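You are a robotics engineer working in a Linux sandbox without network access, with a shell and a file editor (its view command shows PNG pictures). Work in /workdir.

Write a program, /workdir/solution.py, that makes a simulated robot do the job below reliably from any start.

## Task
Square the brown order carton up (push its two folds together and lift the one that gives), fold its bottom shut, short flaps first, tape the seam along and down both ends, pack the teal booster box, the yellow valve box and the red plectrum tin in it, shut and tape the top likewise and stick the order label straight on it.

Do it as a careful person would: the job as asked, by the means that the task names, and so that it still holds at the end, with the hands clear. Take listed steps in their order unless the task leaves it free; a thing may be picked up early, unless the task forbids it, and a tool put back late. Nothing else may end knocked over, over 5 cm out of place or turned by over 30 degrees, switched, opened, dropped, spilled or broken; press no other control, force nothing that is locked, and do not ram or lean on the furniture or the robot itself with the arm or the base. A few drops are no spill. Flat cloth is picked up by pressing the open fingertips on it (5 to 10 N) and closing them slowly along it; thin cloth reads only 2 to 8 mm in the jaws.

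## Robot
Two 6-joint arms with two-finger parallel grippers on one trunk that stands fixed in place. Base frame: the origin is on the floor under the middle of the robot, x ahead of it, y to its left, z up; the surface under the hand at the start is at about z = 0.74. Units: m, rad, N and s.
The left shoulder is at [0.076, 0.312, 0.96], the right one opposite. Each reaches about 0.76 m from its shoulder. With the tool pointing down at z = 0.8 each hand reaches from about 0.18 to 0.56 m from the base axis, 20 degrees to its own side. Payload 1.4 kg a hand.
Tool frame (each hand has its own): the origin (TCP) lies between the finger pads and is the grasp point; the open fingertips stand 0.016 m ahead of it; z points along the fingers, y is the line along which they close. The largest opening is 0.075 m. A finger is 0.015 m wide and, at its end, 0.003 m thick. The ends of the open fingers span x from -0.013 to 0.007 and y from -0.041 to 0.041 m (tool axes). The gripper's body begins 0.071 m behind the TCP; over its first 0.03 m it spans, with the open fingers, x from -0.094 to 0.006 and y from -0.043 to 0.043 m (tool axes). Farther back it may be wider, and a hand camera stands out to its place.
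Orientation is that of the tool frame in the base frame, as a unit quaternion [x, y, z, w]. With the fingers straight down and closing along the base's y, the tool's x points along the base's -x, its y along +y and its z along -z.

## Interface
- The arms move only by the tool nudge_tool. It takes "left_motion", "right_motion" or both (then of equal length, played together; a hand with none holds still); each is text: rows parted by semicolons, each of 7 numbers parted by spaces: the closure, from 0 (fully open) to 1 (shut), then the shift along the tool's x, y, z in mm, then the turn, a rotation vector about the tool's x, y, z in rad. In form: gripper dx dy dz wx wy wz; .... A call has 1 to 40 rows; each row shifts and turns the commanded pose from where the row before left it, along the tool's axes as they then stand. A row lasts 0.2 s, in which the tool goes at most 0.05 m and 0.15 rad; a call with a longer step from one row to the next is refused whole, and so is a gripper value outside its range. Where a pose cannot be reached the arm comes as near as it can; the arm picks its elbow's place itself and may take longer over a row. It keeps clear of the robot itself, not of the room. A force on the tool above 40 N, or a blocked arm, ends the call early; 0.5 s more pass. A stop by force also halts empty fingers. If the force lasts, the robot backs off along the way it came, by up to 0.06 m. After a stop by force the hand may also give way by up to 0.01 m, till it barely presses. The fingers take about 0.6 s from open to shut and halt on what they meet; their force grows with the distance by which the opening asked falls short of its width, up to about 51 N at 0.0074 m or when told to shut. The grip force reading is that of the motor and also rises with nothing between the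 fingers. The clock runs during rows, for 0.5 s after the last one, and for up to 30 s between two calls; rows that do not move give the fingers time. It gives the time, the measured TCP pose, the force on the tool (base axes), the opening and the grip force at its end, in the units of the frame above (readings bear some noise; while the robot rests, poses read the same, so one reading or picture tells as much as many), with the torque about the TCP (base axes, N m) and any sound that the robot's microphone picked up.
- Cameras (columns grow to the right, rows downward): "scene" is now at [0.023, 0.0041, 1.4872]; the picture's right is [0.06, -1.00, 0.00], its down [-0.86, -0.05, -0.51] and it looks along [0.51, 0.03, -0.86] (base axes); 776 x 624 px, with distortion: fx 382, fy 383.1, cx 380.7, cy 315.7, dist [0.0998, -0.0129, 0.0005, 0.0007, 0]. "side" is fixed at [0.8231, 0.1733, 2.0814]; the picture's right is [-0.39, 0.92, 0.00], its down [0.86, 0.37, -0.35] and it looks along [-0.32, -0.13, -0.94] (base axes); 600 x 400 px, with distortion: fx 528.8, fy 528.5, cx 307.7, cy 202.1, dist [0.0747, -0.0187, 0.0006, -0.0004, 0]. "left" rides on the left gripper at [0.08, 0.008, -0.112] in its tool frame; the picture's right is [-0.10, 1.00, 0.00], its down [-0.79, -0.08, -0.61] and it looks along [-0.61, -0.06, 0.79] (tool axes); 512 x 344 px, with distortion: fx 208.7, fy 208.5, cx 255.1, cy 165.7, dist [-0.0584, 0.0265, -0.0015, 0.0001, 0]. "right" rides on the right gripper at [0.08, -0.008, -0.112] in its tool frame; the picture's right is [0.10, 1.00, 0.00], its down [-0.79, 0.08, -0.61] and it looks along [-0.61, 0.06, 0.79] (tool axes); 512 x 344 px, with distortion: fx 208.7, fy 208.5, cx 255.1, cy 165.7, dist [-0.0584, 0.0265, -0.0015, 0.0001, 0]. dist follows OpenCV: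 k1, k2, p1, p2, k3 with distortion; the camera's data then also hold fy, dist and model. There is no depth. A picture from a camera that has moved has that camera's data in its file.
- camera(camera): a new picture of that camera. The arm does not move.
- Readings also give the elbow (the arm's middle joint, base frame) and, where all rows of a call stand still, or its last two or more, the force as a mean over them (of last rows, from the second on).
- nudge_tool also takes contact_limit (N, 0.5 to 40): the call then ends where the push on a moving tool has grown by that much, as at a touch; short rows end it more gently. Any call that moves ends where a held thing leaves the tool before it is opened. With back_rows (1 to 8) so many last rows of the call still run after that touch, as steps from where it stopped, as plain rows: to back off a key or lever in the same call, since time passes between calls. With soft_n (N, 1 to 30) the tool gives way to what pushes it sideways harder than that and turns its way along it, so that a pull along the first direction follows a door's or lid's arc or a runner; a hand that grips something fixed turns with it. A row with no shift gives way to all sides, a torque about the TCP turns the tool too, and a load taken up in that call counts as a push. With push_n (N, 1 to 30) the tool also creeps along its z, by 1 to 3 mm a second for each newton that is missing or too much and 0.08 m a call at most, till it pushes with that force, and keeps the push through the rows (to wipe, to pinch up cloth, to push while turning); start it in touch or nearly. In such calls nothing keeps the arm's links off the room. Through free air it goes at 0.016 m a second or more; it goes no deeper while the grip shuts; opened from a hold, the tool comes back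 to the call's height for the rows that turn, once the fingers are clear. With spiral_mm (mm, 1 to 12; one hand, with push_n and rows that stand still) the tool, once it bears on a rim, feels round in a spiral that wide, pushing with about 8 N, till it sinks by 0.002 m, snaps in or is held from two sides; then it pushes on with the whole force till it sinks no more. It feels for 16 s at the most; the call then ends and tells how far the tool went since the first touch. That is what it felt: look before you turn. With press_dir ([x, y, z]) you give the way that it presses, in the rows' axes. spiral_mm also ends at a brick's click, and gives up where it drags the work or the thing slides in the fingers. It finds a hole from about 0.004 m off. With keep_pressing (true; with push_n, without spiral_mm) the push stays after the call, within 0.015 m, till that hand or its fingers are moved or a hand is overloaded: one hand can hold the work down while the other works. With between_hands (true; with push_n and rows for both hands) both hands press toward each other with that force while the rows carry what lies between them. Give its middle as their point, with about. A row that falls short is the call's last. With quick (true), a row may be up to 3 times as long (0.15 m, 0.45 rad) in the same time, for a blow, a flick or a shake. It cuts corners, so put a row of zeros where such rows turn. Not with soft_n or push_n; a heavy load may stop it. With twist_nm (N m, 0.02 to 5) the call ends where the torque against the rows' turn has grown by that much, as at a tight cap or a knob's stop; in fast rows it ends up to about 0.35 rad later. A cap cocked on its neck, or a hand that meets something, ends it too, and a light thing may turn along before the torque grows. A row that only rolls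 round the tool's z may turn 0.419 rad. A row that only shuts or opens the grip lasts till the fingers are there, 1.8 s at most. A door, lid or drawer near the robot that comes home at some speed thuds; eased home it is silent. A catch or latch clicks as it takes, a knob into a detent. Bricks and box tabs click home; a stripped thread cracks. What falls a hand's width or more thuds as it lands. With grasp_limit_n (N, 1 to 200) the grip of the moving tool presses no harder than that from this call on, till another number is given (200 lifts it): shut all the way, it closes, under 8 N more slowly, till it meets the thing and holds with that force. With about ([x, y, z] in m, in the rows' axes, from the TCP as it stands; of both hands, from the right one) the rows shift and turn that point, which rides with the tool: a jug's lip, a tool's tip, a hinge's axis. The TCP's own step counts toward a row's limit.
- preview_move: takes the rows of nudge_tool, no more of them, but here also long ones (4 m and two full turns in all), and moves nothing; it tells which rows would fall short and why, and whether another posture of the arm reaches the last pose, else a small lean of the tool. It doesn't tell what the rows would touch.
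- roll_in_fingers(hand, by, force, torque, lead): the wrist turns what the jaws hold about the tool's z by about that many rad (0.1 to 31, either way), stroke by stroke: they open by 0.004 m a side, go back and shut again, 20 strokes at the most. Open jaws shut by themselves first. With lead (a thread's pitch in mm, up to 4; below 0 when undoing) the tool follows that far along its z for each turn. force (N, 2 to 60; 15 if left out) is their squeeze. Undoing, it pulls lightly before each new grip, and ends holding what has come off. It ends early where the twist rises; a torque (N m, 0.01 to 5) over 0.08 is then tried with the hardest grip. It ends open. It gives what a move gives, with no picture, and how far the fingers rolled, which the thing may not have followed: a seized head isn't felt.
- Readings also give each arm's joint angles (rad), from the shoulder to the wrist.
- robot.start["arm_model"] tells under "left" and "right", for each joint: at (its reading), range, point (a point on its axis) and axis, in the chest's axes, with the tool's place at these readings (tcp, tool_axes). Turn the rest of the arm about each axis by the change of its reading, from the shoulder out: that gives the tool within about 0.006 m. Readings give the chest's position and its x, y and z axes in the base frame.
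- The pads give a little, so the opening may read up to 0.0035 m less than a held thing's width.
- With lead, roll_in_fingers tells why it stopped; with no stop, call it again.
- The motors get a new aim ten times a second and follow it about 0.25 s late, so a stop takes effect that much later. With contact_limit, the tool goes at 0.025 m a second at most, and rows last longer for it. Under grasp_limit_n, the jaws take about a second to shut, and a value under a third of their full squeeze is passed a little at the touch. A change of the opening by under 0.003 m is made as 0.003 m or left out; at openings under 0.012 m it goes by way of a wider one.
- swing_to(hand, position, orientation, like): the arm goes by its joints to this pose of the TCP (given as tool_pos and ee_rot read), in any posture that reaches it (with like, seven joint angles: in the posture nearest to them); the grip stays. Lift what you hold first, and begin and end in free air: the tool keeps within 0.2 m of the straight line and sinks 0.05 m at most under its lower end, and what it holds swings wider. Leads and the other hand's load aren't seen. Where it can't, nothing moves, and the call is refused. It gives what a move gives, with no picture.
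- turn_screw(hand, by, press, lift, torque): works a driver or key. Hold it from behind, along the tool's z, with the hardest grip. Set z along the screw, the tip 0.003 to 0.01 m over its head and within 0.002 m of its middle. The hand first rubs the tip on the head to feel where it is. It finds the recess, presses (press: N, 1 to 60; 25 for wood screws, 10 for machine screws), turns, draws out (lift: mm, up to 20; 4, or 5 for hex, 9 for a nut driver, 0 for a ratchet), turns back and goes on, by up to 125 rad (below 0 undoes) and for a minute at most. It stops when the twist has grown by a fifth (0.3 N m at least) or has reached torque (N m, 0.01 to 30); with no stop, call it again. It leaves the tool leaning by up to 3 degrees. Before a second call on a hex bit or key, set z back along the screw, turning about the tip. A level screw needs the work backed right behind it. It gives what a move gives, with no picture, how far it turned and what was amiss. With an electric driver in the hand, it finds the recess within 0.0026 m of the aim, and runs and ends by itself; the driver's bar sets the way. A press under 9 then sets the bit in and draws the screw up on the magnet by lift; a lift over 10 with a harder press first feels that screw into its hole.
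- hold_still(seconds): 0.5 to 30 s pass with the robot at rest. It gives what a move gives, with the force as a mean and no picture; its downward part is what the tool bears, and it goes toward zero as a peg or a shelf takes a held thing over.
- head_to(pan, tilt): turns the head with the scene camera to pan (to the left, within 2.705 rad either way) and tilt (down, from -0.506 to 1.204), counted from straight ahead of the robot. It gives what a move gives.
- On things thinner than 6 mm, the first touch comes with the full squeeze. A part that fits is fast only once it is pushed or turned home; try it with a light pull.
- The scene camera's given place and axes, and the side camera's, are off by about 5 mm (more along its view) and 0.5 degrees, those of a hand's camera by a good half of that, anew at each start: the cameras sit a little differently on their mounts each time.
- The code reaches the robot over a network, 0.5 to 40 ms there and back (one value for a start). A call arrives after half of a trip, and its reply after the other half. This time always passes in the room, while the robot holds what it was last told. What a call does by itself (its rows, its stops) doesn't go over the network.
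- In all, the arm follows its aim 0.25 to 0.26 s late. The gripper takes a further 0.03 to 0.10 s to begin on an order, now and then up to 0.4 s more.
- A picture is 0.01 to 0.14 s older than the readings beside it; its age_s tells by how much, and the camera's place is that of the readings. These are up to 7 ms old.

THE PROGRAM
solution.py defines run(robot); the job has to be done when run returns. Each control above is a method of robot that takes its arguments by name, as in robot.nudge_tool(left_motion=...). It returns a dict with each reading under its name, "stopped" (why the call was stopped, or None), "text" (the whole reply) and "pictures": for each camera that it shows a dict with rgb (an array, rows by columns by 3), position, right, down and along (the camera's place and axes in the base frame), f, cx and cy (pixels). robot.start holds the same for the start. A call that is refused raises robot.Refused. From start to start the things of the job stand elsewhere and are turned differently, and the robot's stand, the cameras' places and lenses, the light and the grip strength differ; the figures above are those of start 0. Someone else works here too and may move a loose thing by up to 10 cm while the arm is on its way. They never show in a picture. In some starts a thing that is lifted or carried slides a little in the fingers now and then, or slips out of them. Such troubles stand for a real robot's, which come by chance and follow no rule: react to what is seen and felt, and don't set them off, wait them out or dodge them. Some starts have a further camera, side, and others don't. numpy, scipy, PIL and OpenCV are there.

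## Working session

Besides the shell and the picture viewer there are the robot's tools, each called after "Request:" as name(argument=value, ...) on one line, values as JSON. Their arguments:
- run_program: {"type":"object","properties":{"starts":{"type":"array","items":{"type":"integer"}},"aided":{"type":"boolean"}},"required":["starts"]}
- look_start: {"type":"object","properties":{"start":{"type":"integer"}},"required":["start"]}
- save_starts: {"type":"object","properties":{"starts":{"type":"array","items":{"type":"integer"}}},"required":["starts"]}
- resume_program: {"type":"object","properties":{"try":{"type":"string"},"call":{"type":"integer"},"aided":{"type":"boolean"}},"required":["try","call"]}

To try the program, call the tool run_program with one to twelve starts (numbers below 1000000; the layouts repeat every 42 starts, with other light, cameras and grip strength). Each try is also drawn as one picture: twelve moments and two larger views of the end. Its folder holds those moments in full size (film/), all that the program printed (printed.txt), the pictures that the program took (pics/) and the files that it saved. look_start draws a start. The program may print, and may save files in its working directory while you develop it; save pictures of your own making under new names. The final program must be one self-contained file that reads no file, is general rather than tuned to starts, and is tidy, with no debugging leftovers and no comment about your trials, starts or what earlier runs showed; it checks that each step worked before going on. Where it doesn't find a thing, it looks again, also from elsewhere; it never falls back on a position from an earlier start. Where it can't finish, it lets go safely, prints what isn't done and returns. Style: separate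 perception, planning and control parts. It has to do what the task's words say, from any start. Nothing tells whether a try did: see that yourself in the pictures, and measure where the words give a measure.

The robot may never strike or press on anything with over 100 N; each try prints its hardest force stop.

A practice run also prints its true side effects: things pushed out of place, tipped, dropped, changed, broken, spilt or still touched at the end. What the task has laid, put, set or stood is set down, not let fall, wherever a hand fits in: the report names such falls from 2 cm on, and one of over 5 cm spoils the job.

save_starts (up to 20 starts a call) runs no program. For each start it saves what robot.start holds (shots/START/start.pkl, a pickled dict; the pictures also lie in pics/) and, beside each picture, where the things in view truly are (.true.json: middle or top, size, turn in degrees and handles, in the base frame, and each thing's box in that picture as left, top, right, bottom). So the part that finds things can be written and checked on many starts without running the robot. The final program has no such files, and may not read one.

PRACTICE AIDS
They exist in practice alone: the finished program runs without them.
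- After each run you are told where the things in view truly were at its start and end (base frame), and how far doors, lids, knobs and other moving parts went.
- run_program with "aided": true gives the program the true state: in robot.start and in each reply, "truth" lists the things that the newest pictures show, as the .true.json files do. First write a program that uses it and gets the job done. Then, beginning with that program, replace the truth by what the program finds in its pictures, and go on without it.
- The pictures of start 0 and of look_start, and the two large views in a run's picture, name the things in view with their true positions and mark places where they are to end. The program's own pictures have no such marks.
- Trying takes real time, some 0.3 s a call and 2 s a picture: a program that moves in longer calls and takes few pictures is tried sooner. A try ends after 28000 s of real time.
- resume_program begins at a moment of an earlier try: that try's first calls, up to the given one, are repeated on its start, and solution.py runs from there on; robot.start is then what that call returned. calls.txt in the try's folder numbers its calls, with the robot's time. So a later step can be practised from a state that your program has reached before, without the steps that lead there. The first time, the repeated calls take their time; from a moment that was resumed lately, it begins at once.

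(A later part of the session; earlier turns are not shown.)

View /workdir/tmp/a.png

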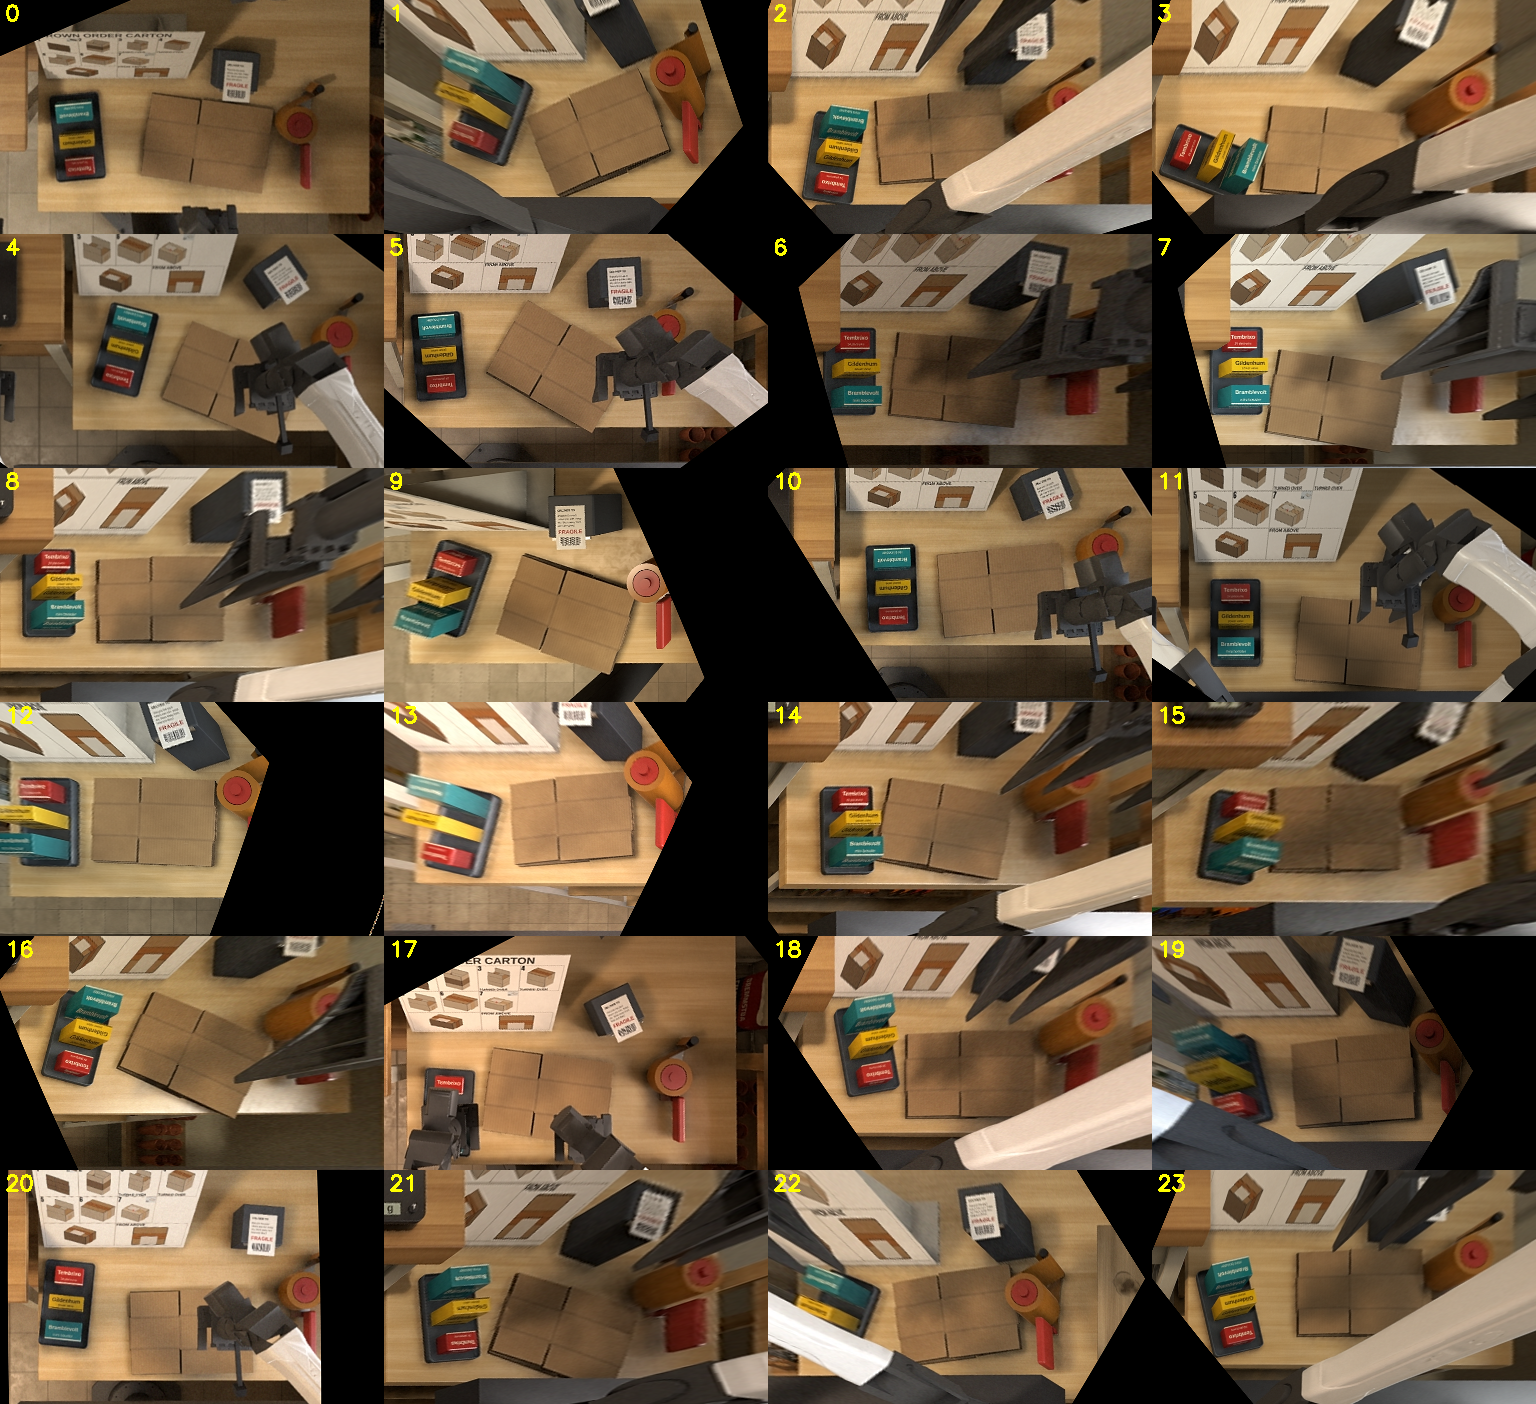

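```bash
cd /workdir; python3 -c "
import json,pickle,glob
for i in range(44):
    T={}
    for f in glob.glob(f'shots/{i}/pics/*.true.json'):
        for t in json.load(open(f))['things']: T[t['name']]=t
    s=pickle.load(open(f'shots/{i}/start.pkl','rb'))
    g=lambda n: (' '.join('%.0f'%(v*1000) for v in T[n]['centre'][:2])+' %.0f'%T[n]['yaw']) if n in T else '-'
    print(i,'C',g('brown order carton'),'|T',g('teal booster box'),'|R',g('red plectrum tin'),'|L',g('order label'),'|G',g('red tape gun'), 'f%.0f'%s['pictures']['scene']['f'], 'L',[round(v,2) for v in s['left_tool_pos']],'R',[round(v,2) for v in s['right_tool_pos']])
    if i in(2,3): print(T['red tape gun'],T['order tray'])
    assert T['brown order carton']['size']==[0.22, 0.101, 0.004]
"
```

```text
0 C 438 -44 -98 |T 525 277 96 |R 361 261 96 |L 623 -190 -95 |G - f382 L [0.24, 0.48, 0.99] R [0.27, -0.06, 0.98]
1 C 419 -77 -69 |T 578 142 70 |R 423 200 70 |L 694 -252 -67 |G - f382 L [0.27, 0.46, 0.99] R [0.35, -0.19, 0.95]
2 C 429 63 -86 |T 451 294 81 |R 288 320 81 |L 622 -152 -88 |G 446 -300 0 f279 L [0.36, 0.26, 0.96] R [0.27, -0.06, 0.96]
{'name': 'red tape gun', 'centre': [0.446, -0.3, 0.769], 'size': [0.307, 0.125, 0.058], 'yaw': 0.0, 'tilt': 0, 'foot_top_z': [0.74, 0.798], 'handles': [[0.352, -0.317, 0.769]], 'box': [-17, 151, 18, 226]} {'name': 'order tray', 'centre': [0.37, 0.307, 0.746], 'size': [0.15, 0.26, 0.012], 'yaw': 81.0, 'tilt': 0, 'foot_top_z': [0.74, 0.752], 'box': [230, -17, 364, 149]}
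3 C 385 58 -97 |T 318 260 -21 |R 378 413 -21 |L 618 -114 -111 |G 446 -300 0 f315 L [0.27, 0.29, 1.02] R [0.27, -0.04, 0.96]
{'name': 'red tape gun', 'centre': [0.446, -0.3, 0.769], 'size': [0.307, 0.125, 0.058], 'yaw': 0.0, 'tilt': 0, 'foot_top_z': [0.74, 0.798], 'handles': [[0.352, -0.317, 0.769]], 'box': [-17, 141, 56, 223]} {'name': 'order tray', 'centre': [0.348, 0.336, 0.746], 'size': [0.15, 0.26, 0.012], 'yaw': -21.0, 'tilt': 0, 'foot_top_z': [0.74, 0.752], 'box': [209, 53, 363, 160]}
4 C 437 -125 -111 |T 583 112 76 |R 424 153 76 |L 681 -318 -55 |G - f357 L [0.28, 0.44, 1.0] R [0.29, -0.16, 0.98]
5 C 485 36 -120 |T 560 342 95 |R 395 328 95 |L 651 -176 -87 |G - f344 L [0.27, 0.58, 0.96] R [0.32, -0.08, 0.96]
6 C 420 6 -96 |T 353 250 -90 |R 518 250 -90 |L 656 -179 -101 |G 456 -380 -1 f281 L [0.34, 0.19, 0.95] R [0.32, -0.09, 0.96]
7 C 360 31 -100 |T 353 250 -90 |R 518 250 -90 |L 625 -191 -72 |G - f337 L [0.32, 0.24, 1.0] R [0.27, -0.05, 0.95]
8 C 465 90 -90 |T 403 350 -90 |R 568 350 -90 |L 669 -150 -90 |G 496 -300 0 f268 L [0.28, 0.28, 0.95] R [0.27, -0.03, 0.96]
9 C 445 25 -108 |T 419 323 -109 |R 576 270 -109 |L 693 -147 -88 |G 500 -336 1 f319 L [0.22, 0.5, 0.97] R [0.29, -0.41, 0.95]
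10 C 471 -120 -85 |T 568 137 92 |R 403 131 92 |L 732 -306 -68 |G 558 -480 -1 f278 L [0.28, 0.44, 1.01] R [0.33, -0.22, 0.98]
11 C 331 -45 -95 |T 303 250 -90 |R 468 250 -90 |L 527 -242 -105 |G - f359 L [0.25, 0.48, 0.97] R [0.32, -0.08, 0.96]
12 C 492 115 -92 |T 403 350 -90 |R 568 350 -90 |L 689 -115 -71 |G - f315 L [0.24, 0.6, 0.96] R [0.27, -0.0, 0.96]
13 C 499 17 -85 |T 549 253 77 |R 388 291 77 |L 719 -200 -90 |G - f279 L [0.35, 0.19, 0.95] R [0.27, -0.05, 0.98]
14 C 492 42 -100 |T 388 261 -89 |R 553 265 -89 |L 727 -144 -94 |G - f306 L [0.33, 0.22, 0.98] R [0.32, -0.08, 0.96]
15 C 479 16 -90 |T 370 268 -100 |R 533 240 -100 |L 677 -126 -115 |G 504 -317 0 f304 L [0.31, 0.24, 0.95] R [0.28, -0.42, 0.95]
16 C 521 -4 -115 |T 617 253 75 |R 458 295 75 |L 749 -203 -94 |G - f359 L [0.33, 0.22, 0.95] R [0.26, -0.08, 0.98]
17 C 381 87 -98 |T 244 318 -94 |R 409 308 -94 |L 598 -185 -65 |G - f294 L [0.29, 0.26, 0.95] R [0.27, -0.02, 0.96]
18 C 433 -26 -90 |T 590 218 100 |R 427 190 100 |L 695 -178 -105 |G 508 -372 -4 f324 L [0.35, 0.18, 0.96] R [0.3, -0.14, 0.95]
19 C 412 -28 -86 |T 494 273 104 |R 333 234 104 |L 621 -208 -105 |G - f382 L [0.25, 0.48, 0.97] R [0.32, -0.09, 0.96]
20 C 361 1 -89 |T 365 310 -96 |R 530 294 -96 |L 636 -255 -94 |G - f342 L [0.23, 0.5, 1.0] R [0.32, -0.07, 0.96]
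21 C 385 46 -110 |T 486 321 95 |R 321 307 95 |L 603 -90 -109 |G 446 -300 0 f339 L [0.32, 0.26, 0.95] R [0.3, -0.4, 0.95]
22 C 404 11 -83 |T 482 261 69 |R 329 321 69 |L 610 -235 -82 |G - f288 L [0.34, 0.21, 0.95] R [0.32, -0.08, 0.95]
23 C 476 -48 -90 |T 504 287 103 |R 343 249 103 |L 658 -216 -92 |G 501 -380 -2 f288 L [0.34, 0.21, 0.99] R [0.27, -0.44, 0.98]
24 C 443 -28 -96 |T 353 281 -122 |R 494 194 -122 |L 671 -228 -91 |G - f360 L [0.33, 0.21, 0.95] R [0.32, -0.08, 0.95]
25 C 430 -47 -86 |T 301 253 -91 |R 466 249 -91 |L 620 -223 -104 |G - f270 L [0.29, 0.17, 1.02] R [0.31, -0.13, 1.0]
26 C 383 41 -97 |T 329 279 -69 |R 484 337 -69 |L 610 -184 -78 |G 446 -350 0 f374 L [0.32, 0.23, 0.98] R [0.3, -0.41, 0.95]
27 C 418 -37 -91 |T 394 257 -113 |R 547 193 -113 |L 693 -257 -80 |G - f335 L [0.34, 0.2, 0.95] R [0.32, -0.09, 0.96]
28 C 447 33 -93 |T 412 205 0 |R 412 370 0 |L 631 -190 -79 |G - f267 L [0.31, 0.24, 0.95] R [0.26, -0.06, 1.01]
29 C 411 -8 -82 |T 353 300 -90 |R 518 300 -90 |L 662 -213 -79 |G - f278 L [0.28, 0.18, 1.03] R [0.25, -0.09, 1.02]
30 C 478 34 -93 |T 406 272 -91 |R 571 268 -91 |L 684 -191 -80 |G - f283 L [0.23, 0.5, 0.99] R [0.27, -0.04, 0.96]
31 C 515 40 -90 |T 416 326 -92 |R 581 322 -92 |L 719 -200 -90 |G - f318 L [0.23, 0.5, 1.02] R [0.32, -0.09, 0.96]
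32 C 484 49 -93 |T 403 350 -90 |R 568 350 -90 |L 682 -157 -78 |G 495 -308 0 f374 L [0.29, 0.27, 0.95] R [0.32, -0.07, 0.95]
33 C 425 -6 -67 |T 346 263 -91 |R 511 261 -91 |L 712 -219 -103 |G 496 -372 0 f302 L [0.29, 0.17, 1.02] R [0.28, -0.44, 1.0]
34 C 490 -4 -93 |T 511 318 115 |R 362 248 115 |L 687 -137 -76 |G - f350 L [0.23, 0.49, 1.01] R [0.26, -0.09, 1.0]
35 C 475 90 -105 |T 348 322 -83 |R 511 342 -83 |L 699 -146 -73 |G - f334 L [0.25, 0.59, 0.96] R [0.27, 0.0, 0.96]
36 C 465 40 -90 |T 403 300 -90 |R 568 300 -90 |L 669 -200 -90 |G - f270 L [0.35, 0.29, 0.95] R [0.27, -0.05, 1.0]
37 C 494 37 -106 |T 403 300 -90 |R 568 300 -90 |L 645 -162 -95 |G 503 -325 -2 f354 L [0.27, 0.58, 0.95] R [0.36, -0.46, 0.95]
38 C 435 57 -110 |T 403 350 -90 |R 568 350 -90 |L 708 -127 -86 |G - f289 L [0.36, 0.35, 0.95] R [0.27, -0.05, 0.95]
39 C 439 -2 -105 |T 449 248 67 |R 298 313 67 |L 646 -166 -117 |G - f338 L [0.29, 0.16, 0.99] R [0.32, -0.09, 0.96]
40 C 436 33 -82 |T 384 265 -95 |R 549 251 -95 |L 690 -168 -80 |G - f281 L [0.28, 0.57, 0.95] R [0.27, -0.06, 0.95]
41 C 530 91 -96 |T 470 311 -60 |R 613 392 -60 |L 762 -123 -105 |G - f317 L [0.29, 0.27, 0.95] R [0.27, -0.06, 0.95]
42 C 438 -44 -98 |T 525 277 96 |R 361 261 96 |L 623 -190 -95 |G - f339 L [0.25, 0.48, 1.02] R [0.32, -0.08, 0.96]
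43 C 419 -77 -69 |T 578 142 70 |R 423 200 70 |L 694 -252 -67 |G - f273 L [0.33, 0.51, 0.96] R [0.31, -0.12, 1.0]
```

```bash
mkdir -p /workdir/dev; cd /workdir/dev; cat > lib0.py <<'E'
import numpy as np, cv2, pickle, json
from scipy.spatial.transform import Rotation as Rot
np.set_printoptions(precision=4, suppress=True, linewidth=200)
def unit(v):
    v=np.asarray(v,float); return v/np.linalg.norm(v)
def rot(axis,deg): return Rot.from_rotvec(unit(axis)*np.radians(deg)).as_matrix()
def frame(z,x=None,y=None):
    z=unit(z)
    if x is not None:
        x=np.asarray(x,float); x=unit(x-z*(x@z)); y=np.cross(z,x)
    else:
        y=np.asarray(y,float); y=unit(y-z*(y@z)); x=np.cross(y,z)
    return np.column_stack([x,y,z])
DOWN=frame([0,0,-1],x=[-1,0,0])
class Kin:
    def __init__(s,m,chest=(0,0,0.9601)):
        k=[0,1,3,4,5,6]
        s.at=np.array(m['at'])[k]; s.rng=np.array(m['range'])[k]; s.pt=np.array(m['point'])[k]+chest
        s.ax=np.array([unit(a) for a in np.array(m['axis'])[k]]); s.tcp=np.array(m['tcp'])+chest
        s.R=Rot.from_matrix(np.array(m['tool_axes']).T).as_matrix()
    def fk(s,q,full=False):
        R=np.eye(3);t=np.zeros(3);P=[];A=[]
        for i in range(6):
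            P.append(R@s.pt[i]+t);A.append(R@s.ax[i])
            r=Rot.from_rotvec(s.ax[i]*(q[i]-s.at[i])).as_matrix()
            t=t+R@(s.pt[i]-r@s.pt[i]);R=R@r
        if full: return R@s.tcp+t,R@s.R,np.array(P),np.array(A)
        return R@s.tcp+t,R@s.R
    def ik(s,p,R,q0=None,it=60):
        q=np.array(s.at if q0 is None else q0,float)
        for _ in range(it):
            pp,RR,P,A=s.fk(q,True)
            e=np.r_[p-pp,0.2*Rot.from_matrix(R@RR.T).as_rotvec()]
            if np.linalg.norm(e)<1e-5: break
            J=np.vstack([np.cross(A,pp-P).T,0.2*A.T])
            dq=J.T@np.linalg.solve(J@J.T+1e-4*np.eye(6),e)
            dq*=min(1,0.4/max(np.abs(dq).max(),1e-9))
            q=np.clip(q+dq,s.rng[:,0],s.rng[:,1])
        return q,np.linalg.norm(e)
class Bot:
    def __init__(s,robot):
        s.r=robot; s.last=robot.start; s.g={'left':0.0,'right':0.0}
        s.cmd={h:s.pose(h) for h in s.g}; s.n=0
    def pose(s,h): return np.array(s.last[h+'_tool_pos']),Rot.from_quat(s.last[h+'_ee_rot']).as_matrix()
    def rows(s,h,p,R,n,g):
        p0,R0=s.cmd[h]; w=Rot.from_matrix(R0.T@R).as_rotvec(); out=[]
        for i in range(n):
            Ri=R0@Rot.from_rotvec(w*i/n).as_matrix()
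            out.append([g,*(Ri.T@(p-p0)/n*1000),*(w/n)])
        return out
    def move(s,h,p,R=None,g=None,step=0.03,**kw):
        p=np.asarray(p,float); p0,R0=s.cmd[h]; R=R0 if R is None else R
        if g is not None: s.g[h]=g
        n=int(max(1,np.ceil(np.linalg.norm(p-p0)/step),np.ceil(Rot.from_matrix(R0.T@R).magnitude()/0.12)))
        rows=s.rows(h,p,R,n,s.g[h])
        s.last=s.r.nudge_tool(**{h+'_motion':';'.join(' '.join('%.5f'%v for v in r) for r in rows)},**kw)
        s.cmd[h]=(p,R)
        pm,Rm=s.pose(h)
        print('move',h,p,'err',(pm-p)*1000,np.degrees(Rot.from_matrix(Rm@R.T).as_rotvec()),'F',s.last[h+'_wrist_force'],'t',s.last['t'],s.last['stopped'])
        return s.last
    def pic(s,c):
        r=s.r.camera(camera=c); return r['pictures'][c]
E
cat > e1.py <<'E'
def run(robot):
    b=Bot(robot)
    print(dir(robot))
    r=b.move('right',[0.30,-0.40,1.0],DOWN)
    print(r['text']); print(r.keys(), r['pictures'].keys())
    b.pic('scene')
    for i in range(3): b.move('right',[0.30,-0.40,1.0],DOWN)
    def look(h,target,dirn,dist,up):
        # camera axes in the tool frame
        sg=1 if h=='right' else -1
        C=frame([-0.61,0.06*sg,0.79],x=[0.1*sg,1,0]); c=np.array([0.08,-0.008*sg,-0.112])
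        W=frame(dirn,y=-np.array(up,float))
        R=W@C.T; p=np.array(target)-unit(dirn)*dist-R@c
        q,e=K[h].ik(p,R); print('ik',q,e)
        b.move(h,p,R); b.pic(h)
    K={h:Kin(robot.start['arm_model'][h]) for h in ('left','right')}
    look('right',[0.46,-0.30,0.77],[0.1,0,-1],0.26,[1,0,0])
    look('right',[0.53,-0.32,0.77],[0.3,0,-1],0.19,[1,0,0])
    look('right',[0.55,-0.32,0.77],[0.4,0.6,-1],0.19,[1,0,0.5])
    look('right',[0.55,-0.32,0.77],[0.6,-0.6,-1],0.19,[1,0,0.5])
    look('right',[0.40,-0.31,0.77],[0.5,0.4,-1],0.20,[1,0,0.5])
    b.move('right',[0.35,-0.2,0.95],DOWN)
    look('right',[0.60,-0.15,0.80],[1,0,-0.7],0.22,[0,0,1])
    b.move('right',[0.35,-0.2,0.95],DOWN)
    look('right',[0.42,-0.19,0.75],[0.3,0.8,-0.8],0.2,[0,0,1])
    look('right',[0.33,-0.1,0.75],[1,0.2,-0.8],0.2,[0,0,1])
    b.move('right',[0.35,-0.3,0.95],DOWN)
    look('left',[0.43,0.17,0.75],[0.3,-0.8,-0.8],0.2,[0,0,1])
    look('left',[0.32,0.1,0.75],[1,-0.2,-0.8],0.2,[0,0,1])
E
cat lib0.py e1.py > ../solution.py
```

```text
(no output)
```

Request:
run_program(starts=[2], aided=true)

```text
start 2: the program ran to its end; ended at 35 s after 28 calls; force stops 1, the hardest at 44 N; side effects: mo pedal is still touched; mo valve is still touched; picture: runs/004_start2/film.png
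truly, at the start (base frame, m): brown order carton middle [0.429, 0.063, 0.742], turned -86.0 degrees; teal booster box middle [0.451, 0.294, 0.765], turned 81.0 degrees; brown order carton inside top [0.384, 0.06, 0.818], turned -86.0 degrees; yellow valve box middle [0.369, 0.307, 0.764], turned 81.0 degrees; red plectrum tin middle [0.288, 0.32, 0.755], turned 81.0 degrees; order label middle [0.622, -0.152, 0.815], turned -88.0 degrees; order tray middle [0.37, 0.307, 0.746], turned 81.0 degrees; brown order carton back bottom flap middle [0.35, -0.092, 0.751], turned to 0.0 degrees (shut 90.0, open 0.0); brown order carton front bottom flap middle [0.34, 0.057, 0.742], turned to 0.0 degrees (shut 90.0, open 0.0); brown order carton back wall middle [0.439, -0.086, 0.751], turned to 178.0 degrees (shut 90.0, open 0.0); brown order carton left bottom flap middle [0.342, 0.093, 0.748], turned to 0.0 degrees (shut 90.0, open 0.0); brown order carton left wall middle [0.427, 0.098, 0.748], turned to 2.0 degrees (shut 90.0, open 0.0); brown order carton left top flap middle [0.511, 0.104, 0.748], turned to 0.0 degrees (shut 90.0, open 0.0); brown order carton back top flap middle [0.528, -0.08, 0.751], turned to 0.0 degrees (shut 90.0, open 0.0); brown order carton front top flap middle [0.518, 0.069, 0.742], turned to 0.0 degrees (shut 90.0, open 0.0); red tape gun middle [0.446, -0.3, 0.769], turned 0.0 degrees
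truly, at the end (base frame, m): brown order carton middle [0.429, 0.063, 0.742], turned -86.0 degrees; teal booster box middle [0.439, 0.262, 0.765], turned 90.0 degrees; brown order carton inside top [0.384, 0.06, 0.818], turned -86.0 degrees; yellow valve box middle [0.351, 0.242, 0.764], turned 99.0 degrees; red plectrum tin middle [0.274, 0.263, 0.755], turned 90.0 degrees; order label middle [0.622, -0.152, 0.815], turned -88.0 degrees; order tray middle [0.357, 0.262, 0.746], turned 90.0 degrees; brown order carton left wall middle [0.427, 0.098, 0.748], turned to 2.0 degrees (shut 90.0, open 0.0); brown order carton left top flap middle [0.511, 0.104, 0.748], turned to 0.0 degrees (shut 90.0, open 0.0); brown order carton left bottom flap middle [0.342, 0.093, 0.748], turned to 0.0 degrees (shut 90.0, open 0.0); brown order carton front top flap middle [0.518, 0.069, 0.742], turned to 0.0 degrees (shut 90.0, open 0.0); brown order carton front bottom flap middle [0.34, 0.057, 0.742], turned to 0.0 degrees (shut 90.0, open 0.0); carton leaflet middle [0.715, 0.26, 0.873], turned -90.0 degrees; brown order carton back bottom flap middle [0.35, -0.092, 0.751], turned to 0.0 degrees (shut 90.0, open 0.0); red tape gun middle [0.446, -0.3, 0.769], turned 0.0 degrees; brown order carton back wall middle [0.439, -0.086, 0.751], turned to 178.0 degrees (shut 90.0, open 0.0)
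truly, parts that move: brown order carton back bottom flap turns from 90 (shut) to 0 (open) degrees: 0 at the start, 0 to 0 on the way, 0 at the end; brown order carton front bottom flap turns from 90 (shut) to 0 (open) degrees: 0 at the start, 0 to 0 on the way, 0 at the end; brown order carton back wall turns from 90 (shut) to 0 (open) degrees: 178 at the start, 178 to 178 on the way, 178 at the end; brown order carton left bottom flap turns from 90 (shut) to 0 (open) degrees: 0 at the start, 0 to 0 on the way, 0 at the end; brown order carton left wall turns from 90 (shut) to 0 (open) degrees: 2 at the start, 2 to 2 on the way, 2 at the end; brown order carton left top flap turns from 90 (shut) to 0 (open) degrees: 0 at the start, 0 to 0 on the way, 0 at the end; brown order carton back top flap turns from 90 (shut) to 0 (open) degrees: 0 at the start, 0 to 0 on the way, 0 at the end; brown order carton front top flap turns from 90 (shut) to 0 (open) degrees: 0 at the start, 0 to 0 on the way, 0 at the end
259  1.6225 -2.0595] 0.19050224874583596
move right [ 0.4529 -0.3001  0.8921] err [-43.7475 -29.7629  27.1694] [ 17.1163   1.2795 -46.028 ] F [4.2, 0.9, 0.7] t 9.9 None
ik [-0.0034  0.6994  2.5221 -1.0318  1.5696 -2.0595] 0.2016720322620135
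move right [ 0.5199 -0.3201  0.8215] err [-105.7113   -8.9629   90.6008] [ 21.9471  10.3285 -43.7355] F [-0.5, -0.2, 2.3] t 10.7 None
ik [-0.2707  0.874   2.3706 -1.1432  0.9145 -2.0595] 0.17005179607814352
move right [ 0.5378 -0.3454  0.8143] err [-125.8116    9.2545   84.2993] [  5.9045  21.8075 -48.6814] F [5.0, 2.9, -2.1] t 11.8 None
ik [ 0.2229  1.1299  2.3203 -1.5218  2.1329 -2.0595] 0.2520401323769463
move right [ 0.5305 -0.2961  0.8124] err [-82.6215  -0.832   88.3522] [  9.6914  20.4767 -47.5688] F [-3.0, -4.1, 0.6] t 14.2 None
ik [ 2.7809  2.0595  3.0543 -1.5359  2.1525  0.1461] 0.25610132489527887
move right [ 0.3784 -0.3311  0.8247] err [-46.9115 111.7907 147.041 ] [  4.548   20.5014 -47.9405] F [2.1, 2.8, 0.7] t 16.2 None
move right [ 0.35 -0.2   0.95] err [15.6  7.4 57.6] [-40.6375   7.062   66.0359] F [-5.3, -4.9, -1.9] t 18.3 None
ik [ 0.5511  1.329   2.0728 -1.5359  2.283  -2.0595] 0.2098158553816445
move right [ 0.5356 -0.1501  0.8514] err [-148.9823   -2.7629   79.7397] [ 22.6634  21.4509 -16.5205] F [-1.7, 1.4, 3.8] t 21.4 None
move right [ 0.35 -0.2   0.95] err [-25.1  27.   41.4] [-39.7      7.2969  65.1772] F [-3.8, -4.4, -2.2] t 24.4 None
ik [-0.2998  1.0837  2.2823 -0.7631  0.1102  2.0595] 0.031093735594056503
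move right [ 0.4054 -0.2293  0.7963] err [-81.6117  55.4927 192.9209] [  47.6578   62.0359 -141.2047] F [-4.1, -5.1, -1.7] t 25.1 None
ik [-1.9118  2.0595  2.5328 -0.3412  0.5479  0.0803] 0.14965691297833095
move right [ 0.2851 -0.1091  0.7924] err [ 41.1739 -68.1854 195.953 ] [ 63.0473  29.482  -89.7718] F [-4.2, -5.7, -1.8] t 25.9 None
move right [ 0.35 -0.3   0.95] err [-146.5   74.7   23.9] [-86.4991 -17.2669 136.491 ] F [0.0, 3.4, 0.6] t 29.2 None
ik [-0.2302  1.1782  2.2837 -1.2162  0.1569  2.0595] 0.10496105128201298
move left [0.4154 0.2093 0.7963] err [ 7.5883 22.5073 85.3209] [-3.8138 -8.5408 -5.1052] F [3.6, 0.4, -0.3] t 33.9 stopped in row 20 (left hand): the force on the tool passed its limit at 44 N (the readings are from after the stop); the commanded pose is now the measured one
ik [-1.8662  2.0595  2.5318 -0.3293  0.5013  0.0785] 0.1451185272247679
move left [0.2751 0.1091 0.7924] err [147.8739 122.9854  89.453 ] [  4.4249  -6.0249 -62.8113] F [2.6, 0.8, -1.0] t 34.6 None
```

```bash
cd /workdir/runs/004_start2; ls . pics film; head -c 3500 printed.txt; cut -c1-200 calls.txt | head -12
```

```text
.:
calls.txt
film
film.png
pics
printed.txt
solution.py

film:
00_0s.png
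01_3s.png
02_3s.png
03_10s.png
04_16s.png
05_16s.png
06_21s.png
07_21s.png
08_29s.png
09_35s.png
10_35s.png
11_35s.png

pics:
000_left.json
000_left.png
000_right.json
000_right.png
000_scene.json
000_scene.png
000_side.json
000_side.png
002_scene.json
002_scene.png
008_right.json
008_right.png
010_right.json
010_right.png
012_right.json
012_right.png
014_right.json
014_right.png
017_right.json
017_right.png
021_right.json
021_right.png
024_right.json
024_right.png
026_right.json
026_right.png
030_left.json
030_left.png
033_left.json
033_left.png
['Refused', '__class__', '__delattr__', '__dict__', '__dir__', '__doc__', '__eq__', '__firstlineno__', '__format__', '__ge__', '__getattr__', '__getattribute__', '__getstate__', '__gt__', '__hash__', '__init__', '__init_subclass__', '__le__', '__lt__', '__module__', '__ne__', '__new__', '__reduce__', '__reduce_ex__', '__repr__', '__setattr__', '__sizeof__', '__static_attributes__', '__str__', '__subclasshook__', '__weakref__', '_answer', '_n', 'start']
move right [ 0.3 -0.4  1. ] err [-0.3  1.2 -0.1] [-0.6875 -0.3438 -1.2604] F [-5.0, 2.3, -3.2] t 3.1 None
t: 3.1
left_tool_pos: [0.3598, 0.2648, 0.9551]
left_ee_rot: [0.002, 1.0, -0.006, 0.001]
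left_wrist_force: [0.3, -0.1, -0.5]
left_moment: [-0.02, 0.03, -0.01]
left_width: 0.075
left_grasp_force: 0.0
left_joint angles: [0.096, 0.281, 0.0, 1.602, 1.255, 1.559, 0.094]
left_elbow: [0.153, 0.2909, 1.2141]
right_tool_pos: [0.2997, -0.3988, 0.9999]
right_ee_rot: [0.011, 1.0, -0.006, 0.003]
right_wrist_force: [-5.0, 2.3, -3.2]
right_moment: [-0.09, -0.09, -0.05]
right_width: 0.075
right_grasp_force: 0.1
right_joint angles: [-0.333, 0.103, 0.0, 1.637, 1.393, 1.581, -0.311]
right_elbow: [0.1041, -0.3148, 1.2231]
right joints allow a turn about the tool's z of: [2.443, -1.745]
chest position: [-0.0001, -0.0, 0.9599]
chest axes: [[1.0, 0.0, 0.0], [0.0, 1.0, 0.0], [0.0, 0.0, 1.0]]
head pan, tilt: [0.188, 1.035]
dict_keys(['stopped', 'text', 't', 'left_tool_pos', 'left_ee_rot', 'left_wrist_force', 'left_moment', 'left_width', 'left_grasp_force', 'left_joint angles', 'left_elbow', 'right_tool_pos', 'right_ee_rot', 'right_wrist_force', 'right_moment', 'right_width', 'right_grasp_force', 'right_joint angles', 'right_elbow', "right joints allow a turn about the tool's z of", 'chest position', 'chest axes', 'head pan, tilt', 'truth', 'pictures']) dict_keys([])
move right [ 0.3 -0.4  1. ] err [-0.5  1.   0. ] [-0.5729 -0.3438 -0.4584] F [-2.6, 1.9, -1.7] t 3.9 None
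move right [ 0.3 -0.4  1. ] err [-0.5  1.   0. ] [-0.5729 -0.3438 -0.4584] F [-3.6, 1.4, -1.6] t 4.6 None
move right [ 0.3 -0.4  1. ] err [-0.5  1.   0.1] [-0.5729 -0.3438 -0.4584] F [-3.3, 1.3, -1.1] t 5.3 None
ik [ 0.0724  0.0345  2.6743 -0.3259  1.6225 -2.0595] 0.19050224874583596
move right [ 0.4529 -0.3001  0.8921] err [-43.7475 -29.7629  27.1694] [ 17.1163   1.2795 -46.028 ] F [4.2, 0.9, 0.7] t 9.9 None
ik [-0.0034  0.6994  2.5221 -1.0318  1.5696 -2.0595] 0.2016720322620135
move right [ 0.5199 -0.3201  0.8215] err [-105.7113   -8.9629   90.6008] [ 21.9471  10.3285 -43.7355] F [-0.5, -0.2, 2.3] t 10.7 None
ik [-0.2707  0.874   2.3706 -1.1432  0.9145 -2.0595] 0.17005179607814352
move right [ 0.5378 -0.3454  0.8143] err [-125.8116    9.2545   84.2993] [  5.9045  21.8075 -48.6814] F [5.0, 2.9, -2.1] t 11.8 None
ik [ 0.2229  1.1299  2.3203 -1.5218  2.1329 -2.0595] 0.2520401323769463
move right [ 0.5305 -0.2961  0.8124] err [-82.6215  -0.832   88.3522] [  9.6914  20.4767 -47.5688] F [-3.0, -4.1, 0.6] t 14.2 None
ik [ 2.7809  2.0595  3.0543 -1.5359  2.1525  0.1461] 0.25610132489527887
move right [ 0.3784 -0.3311  0.8247] err [-46.9115 111.7907 147.041 ] [  4.548   20.5014 -47.9405] F [2.1, 2.8, 0.7] t 16.2 None
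move right [ 0.35 -0.2   0.95] err [15.6  7.4 57.6] [-40.6375   7.062   66.0359] F [-5.3, -4.9, -1.9] t 18.3 None
ik [ 0.5511  1.329   2.0728 -1.5359  2.283  -2.0595] 0.2098158553816445
move right [ 0.5356 -0.1501  0.8514] err [-148.9823   -2.7629   79.7397] [ 22.6634  21.4509 -16.5205] F [-1.7, 1.4, 3.8] t 21.4 None
move right [ 0.35 -0.1 3.1 s nudge_tool
2 3.1 s camera
3 3.9 s nudge_tool
4 4.6 s nudge_tool
5 5.3 s nudge_tool
6 9.9 s nudge_tool
7 9.9 s camera
8 10.7 s nudge_tool
9 10.7 s camera
10 11.8 s nudge_tool
11 11.8 s camera
12 14.2 s nudge_tool
```

View /workdir/runs/004_start2/film.png

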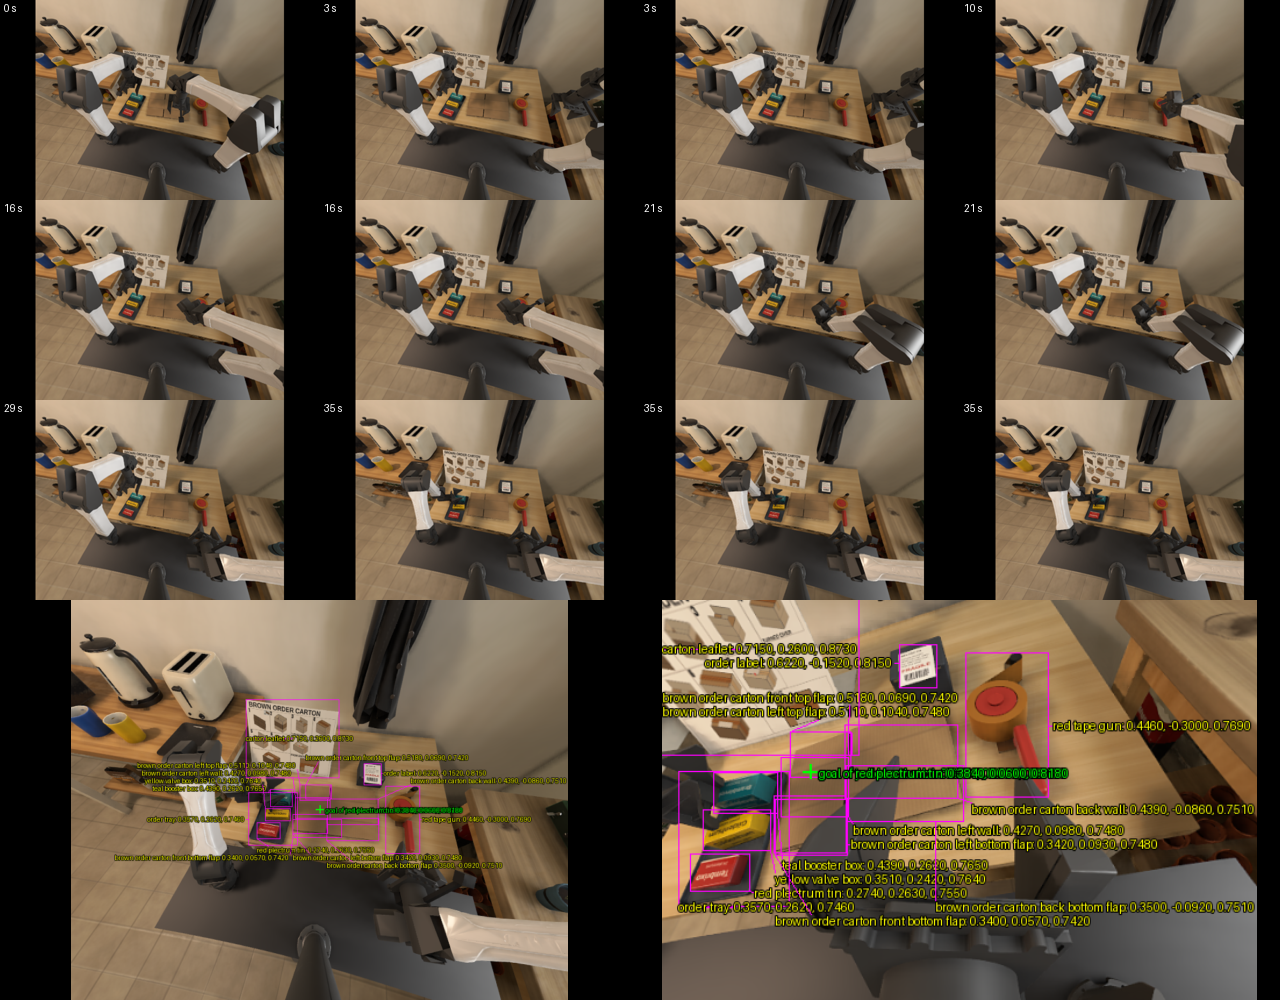

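```bash
cd /workdir/dev; cat > e1.py <<'E'
def run(robot):
    b=Bot(robot)
    r=b.move('right',[0.30,-0.40,1.0],DOWN)
    def look(h,target,dirn,dist,up):
        sg=1 if h=='right' else -1
        C=frame([-0.61,0.06*sg,0.79],x=[0.1*sg,1,0]); c=np.array([0.08,-0.008*sg,-0.112])
        W=frame(dirn,y=np.array(up,float))
        R=W@C.T; p=np.array(target)-unit(dirn)*dist-R@c
        q,e=K[h].ik(p,R); print('ik',q,e)
        if e>0.002: return
        b.move(h,p,R); b.pic(h)
    K={h:Kin(robot.start['arm_model'][h]) for h in ('left','right')}
    look('right',[0.46,-0.30,0.77],[0.1,0,-1],0.24,[1,0,0])
    look('right',[0.56,-0.33,0.77],[0.3,0,-1],0.19,[1,0,0])
    look('right',[0.56,-0.33,0.77],[0.6,0.6,-1],0.19,[1,0,0.0])
    look('right',[0.56,-0.33,0.77],[0.6,-0.6,-1],0.19,[1,0,0.0])
    look('right',[0.40,-0.31,0.77],[0.5,0.4,-1],0.20,[1,0,0.0])
    b.move('right',[0.35,-0.2,0.95],DOWN)
    look('right',[0.60,-0.15,0.82],[1,0,-0.7],0.20,[0,0,1])
    b.move('right',[0.35,-0.2,0.95],DOWN)
    look('right',[0.42,-0.19,0.77],[0.6,0.5,-0.8],0.2,[1,0,1])
    look('right',[0.33,-0.1,0.77],[1,0.2,-0.8],0.2,[0,0,1])
    b.move('right',[0.35,-0.3,0.95],DOWN)
    look('left',[0.43,0.17,0.78],[0.6,-0.5,-0.8],0.2,[1,0,1])
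    look('left',[0.32,0.1,0.78],[1,-0.2,-0.8],0.2,[0,0,1])
E
cat lib0.py e1.py > ../solution.py
cat > /workdir/dev/mont.py <<'E'
import sys,cv2,glob,numpy as np,os
def mont(files,cols,scale,out,flip=True,crop=None):
    ims=[]
    for f in files:
        im=cv2.imread(f)
        if flip and ('_left' in f or '_right' in f): im=im[::-1,::-1]
        if crop: im=im[crop[1]:crop[3],crop[0]:crop[2]]
        im=cv2.resize(im,None,fx=scale,fy=scale,interpolation=cv2.INTER_CUBIC if scale>1 else cv2.INTER_AREA)
        cv2.putText(im,os.path.basename(f)[:-4],(4,14),0,0.5,(0,255,255),1); ims.append(im)
    H=max(i.shape[0] for i in ims);W=max(i.shape[1] for i in ims)
    rows=(len(ims)+cols-1)//cols; o=np.zeros((rows*H,cols*W,3),np.uint8)
    for k,i in enumerate(ims): o[k//cols*H:k//cols*H+i.shape[0],k%cols*W:k%cols*W+i.shape[1]]=i
    cv2.imwrite(out,o)
if __name__=='__main__':
    crop=None; a=sys.argv[1:]
    if a[0].startswith('c='): crop=[int(v) for v in a[0][2:].split(',')]; a=a[1:]
    mont(a[2:],int(a[0]),float(a[1]),'/workdir/tmp/a.png',crop=crop)
E
```

```text
(no output)
```

Request:
run_program(starts=[2])

```text
start 2: the program ran to its end; ended at 20 s after 16 calls; force stops 0; side effects: none; picture: runs/005_start2/film.png
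truly, at the start (base frame, m): brown order carton middle [0.429, 0.063, 0.742], turned -86.0 degrees; teal booster box middle [0.451, 0.294, 0.765], turned 81.0 degrees; brown order carton inside top [0.384, 0.06, 0.818], turned -86.0 degrees; yellow valve box middle [0.369, 0.307, 0.764], turned 81.0 degrees; red plectrum tin middle [0.288, 0.32, 0.755], turned 81.0 degrees; order label middle [0.622, -0.152, 0.815], turned -88.0 degrees; order tray middle [0.37, 0.307, 0.746], turned 81.0 degrees; brown order carton back bottom flap middle [0.35, -0.092, 0.751], turned to 0.0 degrees (shut 90.0, open 0.0); brown order carton front bottom flap middle [0.34, 0.057, 0.742], turned to 0.0 degrees (shut 90.0, open 0.0); brown order carton back wall middle [0.439, -0.086, 0.751], turned to 178.0 degrees (shut 90.0, open 0.0); brown order carton left bottom flap middle [0.342, 0.093, 0.748], turned to 0.0 degrees (shut 90.0, open 0.0); brown order carton left wall middle [0.427, 0.098, 0.748], turned to 2.0 degrees (shut 90.0, open 0.0); brown order carton left top flap middle [0.511, 0.104, 0.748], turned to 0.0 degrees (shut 90.0, open 0.0); brown order carton back top flap middle [0.528, -0.08, 0.751], turned to 0.0 degrees (shut 90.0, open 0.0); brown order carton front top flap middle [0.518, 0.069, 0.742], turned to 0.0 degrees (shut 90.0, open 0.0); red tape gun middle [0.446, -0.3, 0.769], turned 0.0 degrees
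truly, at the end (base frame, m): brown order carton middle [0.429, 0.063, 0.742], turned -86.0 degrees; teal booster box middle [0.451, 0.294, 0.765], turned 81.0 degrees; brown order carton inside top [0.384, 0.06, 0.818], turned -86.0 degrees; yellow valve box middle [0.369, 0.307, 0.764], turned 81.0 degrees; red plectrum tin middle [0.288, 0.32, 0.755], turned 81.0 degrees; order label middle [0.622, -0.152, 0.815], turned -88.0 degrees; brown order carton left bottom flap middle [0.342, 0.093, 0.748], turned to 0.0 degrees (shut 90.0, open 0.0); brown order carton front bottom flap middle [0.34, 0.057, 0.742], turned to 0.0 degrees (shut 90.0, open 0.0); brown order carton left wall middle [0.427, 0.098, 0.748], turned to 2.0 degrees (shut 90.0, open 0.0); red tape gun middle [0.446, -0.3, 0.769], turned 0.0 degrees; brown order carton back bottom flap middle [0.35, -0.092, 0.751], turned to 0.0 degrees (shut 90.0, open 0.0); order tray middle [0.37, 0.307, 0.746], turned 81.0 degrees; brown order carton left top flap middle [0.511, 0.104, 0.748], turned to 0.0 degrees (shut 90.0, open 0.0); brown order carton right bottom flap middle [0.356, -0.127, 0.744], turned to -0.0 degrees (shut 90.0, open 0.0); brown order carton front top flap middle [0.518, 0.069, 0.742], turned to 0.0 degrees (shut 90.0, open 0.0); brown order carton back wall middle [0.439, -0.086, 0.751], turned to 178.0 degrees (shut 90.0, open 0.0)
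truly, parts that move: brown order carton back bottom flap turns from 90 (shut) to 0 (open) degrees: 0 at the start, 0 to 0 on the way, 0 at the end; brown order carton front bottom flap turns from 90 (shut) to 0 (open) degrees: 0 at the start, 0 to 0 on the way, 0 at the end; brown order carton back wall turns from 90 (shut) to 0 (open) degrees: 178 at the start, 178 to 178 on the way, 178 at the end; brown order carton left bottom flap turns from 90 (shut) to 0 (open) degrees: 0 at the start, 0 to 0 on the way, 0 at the end; brown order carton left wall turns from 90 (shut) to 0 (open) degrees: 2 at the start, 2 to 2 on the way, 2 at the end; brown order carton left top flap turns from 90 (shut) to 0 (open) degrees: 0 at the start, 0 to 0 on the way, 0 at the end; brown order carton back top flap turns from 90 (shut) to 0 (open) degrees: 0 at the start, 0 to 0 on the way, 0 at the end; brown order carton front top flap turns from 90 (shut) to 0 (open) degrees: 0 at the start, 0 to 0 on the way, 0 at the end
move right [ 0.3 -0.4  1. ] err [ 0.1  2.2 -0.6] [-0.8021 -0.6875 -1.2604] F [-5.1, 2.1, -3.1] t 3.0 None
ik [-0.0087  1.2108  0.482   1.5185  1.5744  0.0922] 0.18215611450770866
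ik [-0.0591  1.2914  0.5108  1.3787  1.5914  0.0429] 0.07890796750851056
ik [-0.2465  1.5226  0.1231  1.5359  1.1051 -0.2561] 0.05024917065958604
ik [0.1265 1.3597 0.4349 1.4281 2.0709 0.3321] 0.06507635101409077
ik [-0.2293  0.7583  1.5545  1.1488  1.2635 -0.2236] 5.9870666475125e-07
move right [ 0.3691 -0.33    0.8204] err [-8.2405 -2.4687  2.9527] [-1.1296  0.795   0.6522] F [-5.7, 1.2, 0.8] t 5.0 None
move right [ 0.35 -0.2   0.95] err [ 0.2  2.9 -6.4] [1.0312 0.8021 1.1458] F [-0.6, -0.1, -2.7] t 7.0 None
ik [0.2953 0.9113 1.0095 0.9325 1.6563 0.3819] 2.2856565120392123e-06
move right [ 0.5461 -0.1499  0.8515] err [-4.7776 -1.4371  6.4223] [0.0035 0.6087 0.3385] F [-9.0, -3.6, -1.5] t 9.1 None
move right [ 0.35 -0.2   0.95] err [ 6.1  0.7 -4.4] [-0.5729 -0.8021 -1.0313] F [4.4, 1.2, 1.7] t 11.2 None
ik [ 0.1038  0.5864  1.7958  0.7823  1.2419 -0.1348] 9.208319855820533e-07
move right [ 0.3826 -0.218   0.8114] err [-1.1505 -3.3011  4.4226] [-1.7456  0.9869 -1.404 ] F [-0.4, 0.9, 1.5] t 12.8 None
ik [0.6977 0.2478 2.2889 0.3877 1.6872 0.5866] 2.775207942788687e-06
move right [ 0.2789 -0.1101  0.8044] err [-4.0568  0.9888 -1.6667] [-0.1229  2.2703  2.4794] F [4.4, 2.9, -1.8] t 14.3 None
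move right [ 0.35 -0.3   0.95] err [5.2 0.8 1.2] [-0.5729 -2.2914 -1.2603] F [-5.6, 0.5, -0.5] t 16.7 None
ik [ 0.1523  0.6033  1.721   0.8237  1.2412 -0.0838] 6.592514116544234e-07
move left [0.3926 0.198  0.8214] err [-0.7505  4.4011  5.3226] [1.1809 0.1797 1.0771] F [-1.2, 1.0, 1.7] t 18.5 None
ik [0.7204 0.1957 2.3046 0.4269 1.692  0.6089] 5.818288350776731e-07
move left [0.2689 0.1101 0.8144] err [-2.2568  0.9112 -0.4667] [-0.3705  2.0693 -2.3031] F [4.0, -3.6, -1.5] t 20.3 None
```

```bash
cd /workdir; python3 dev/mont.py 2 1.5 $(ls runs/005_start2/pics/*_{right,left}.png | grep -v 000_)
```

```text
(no output)
```

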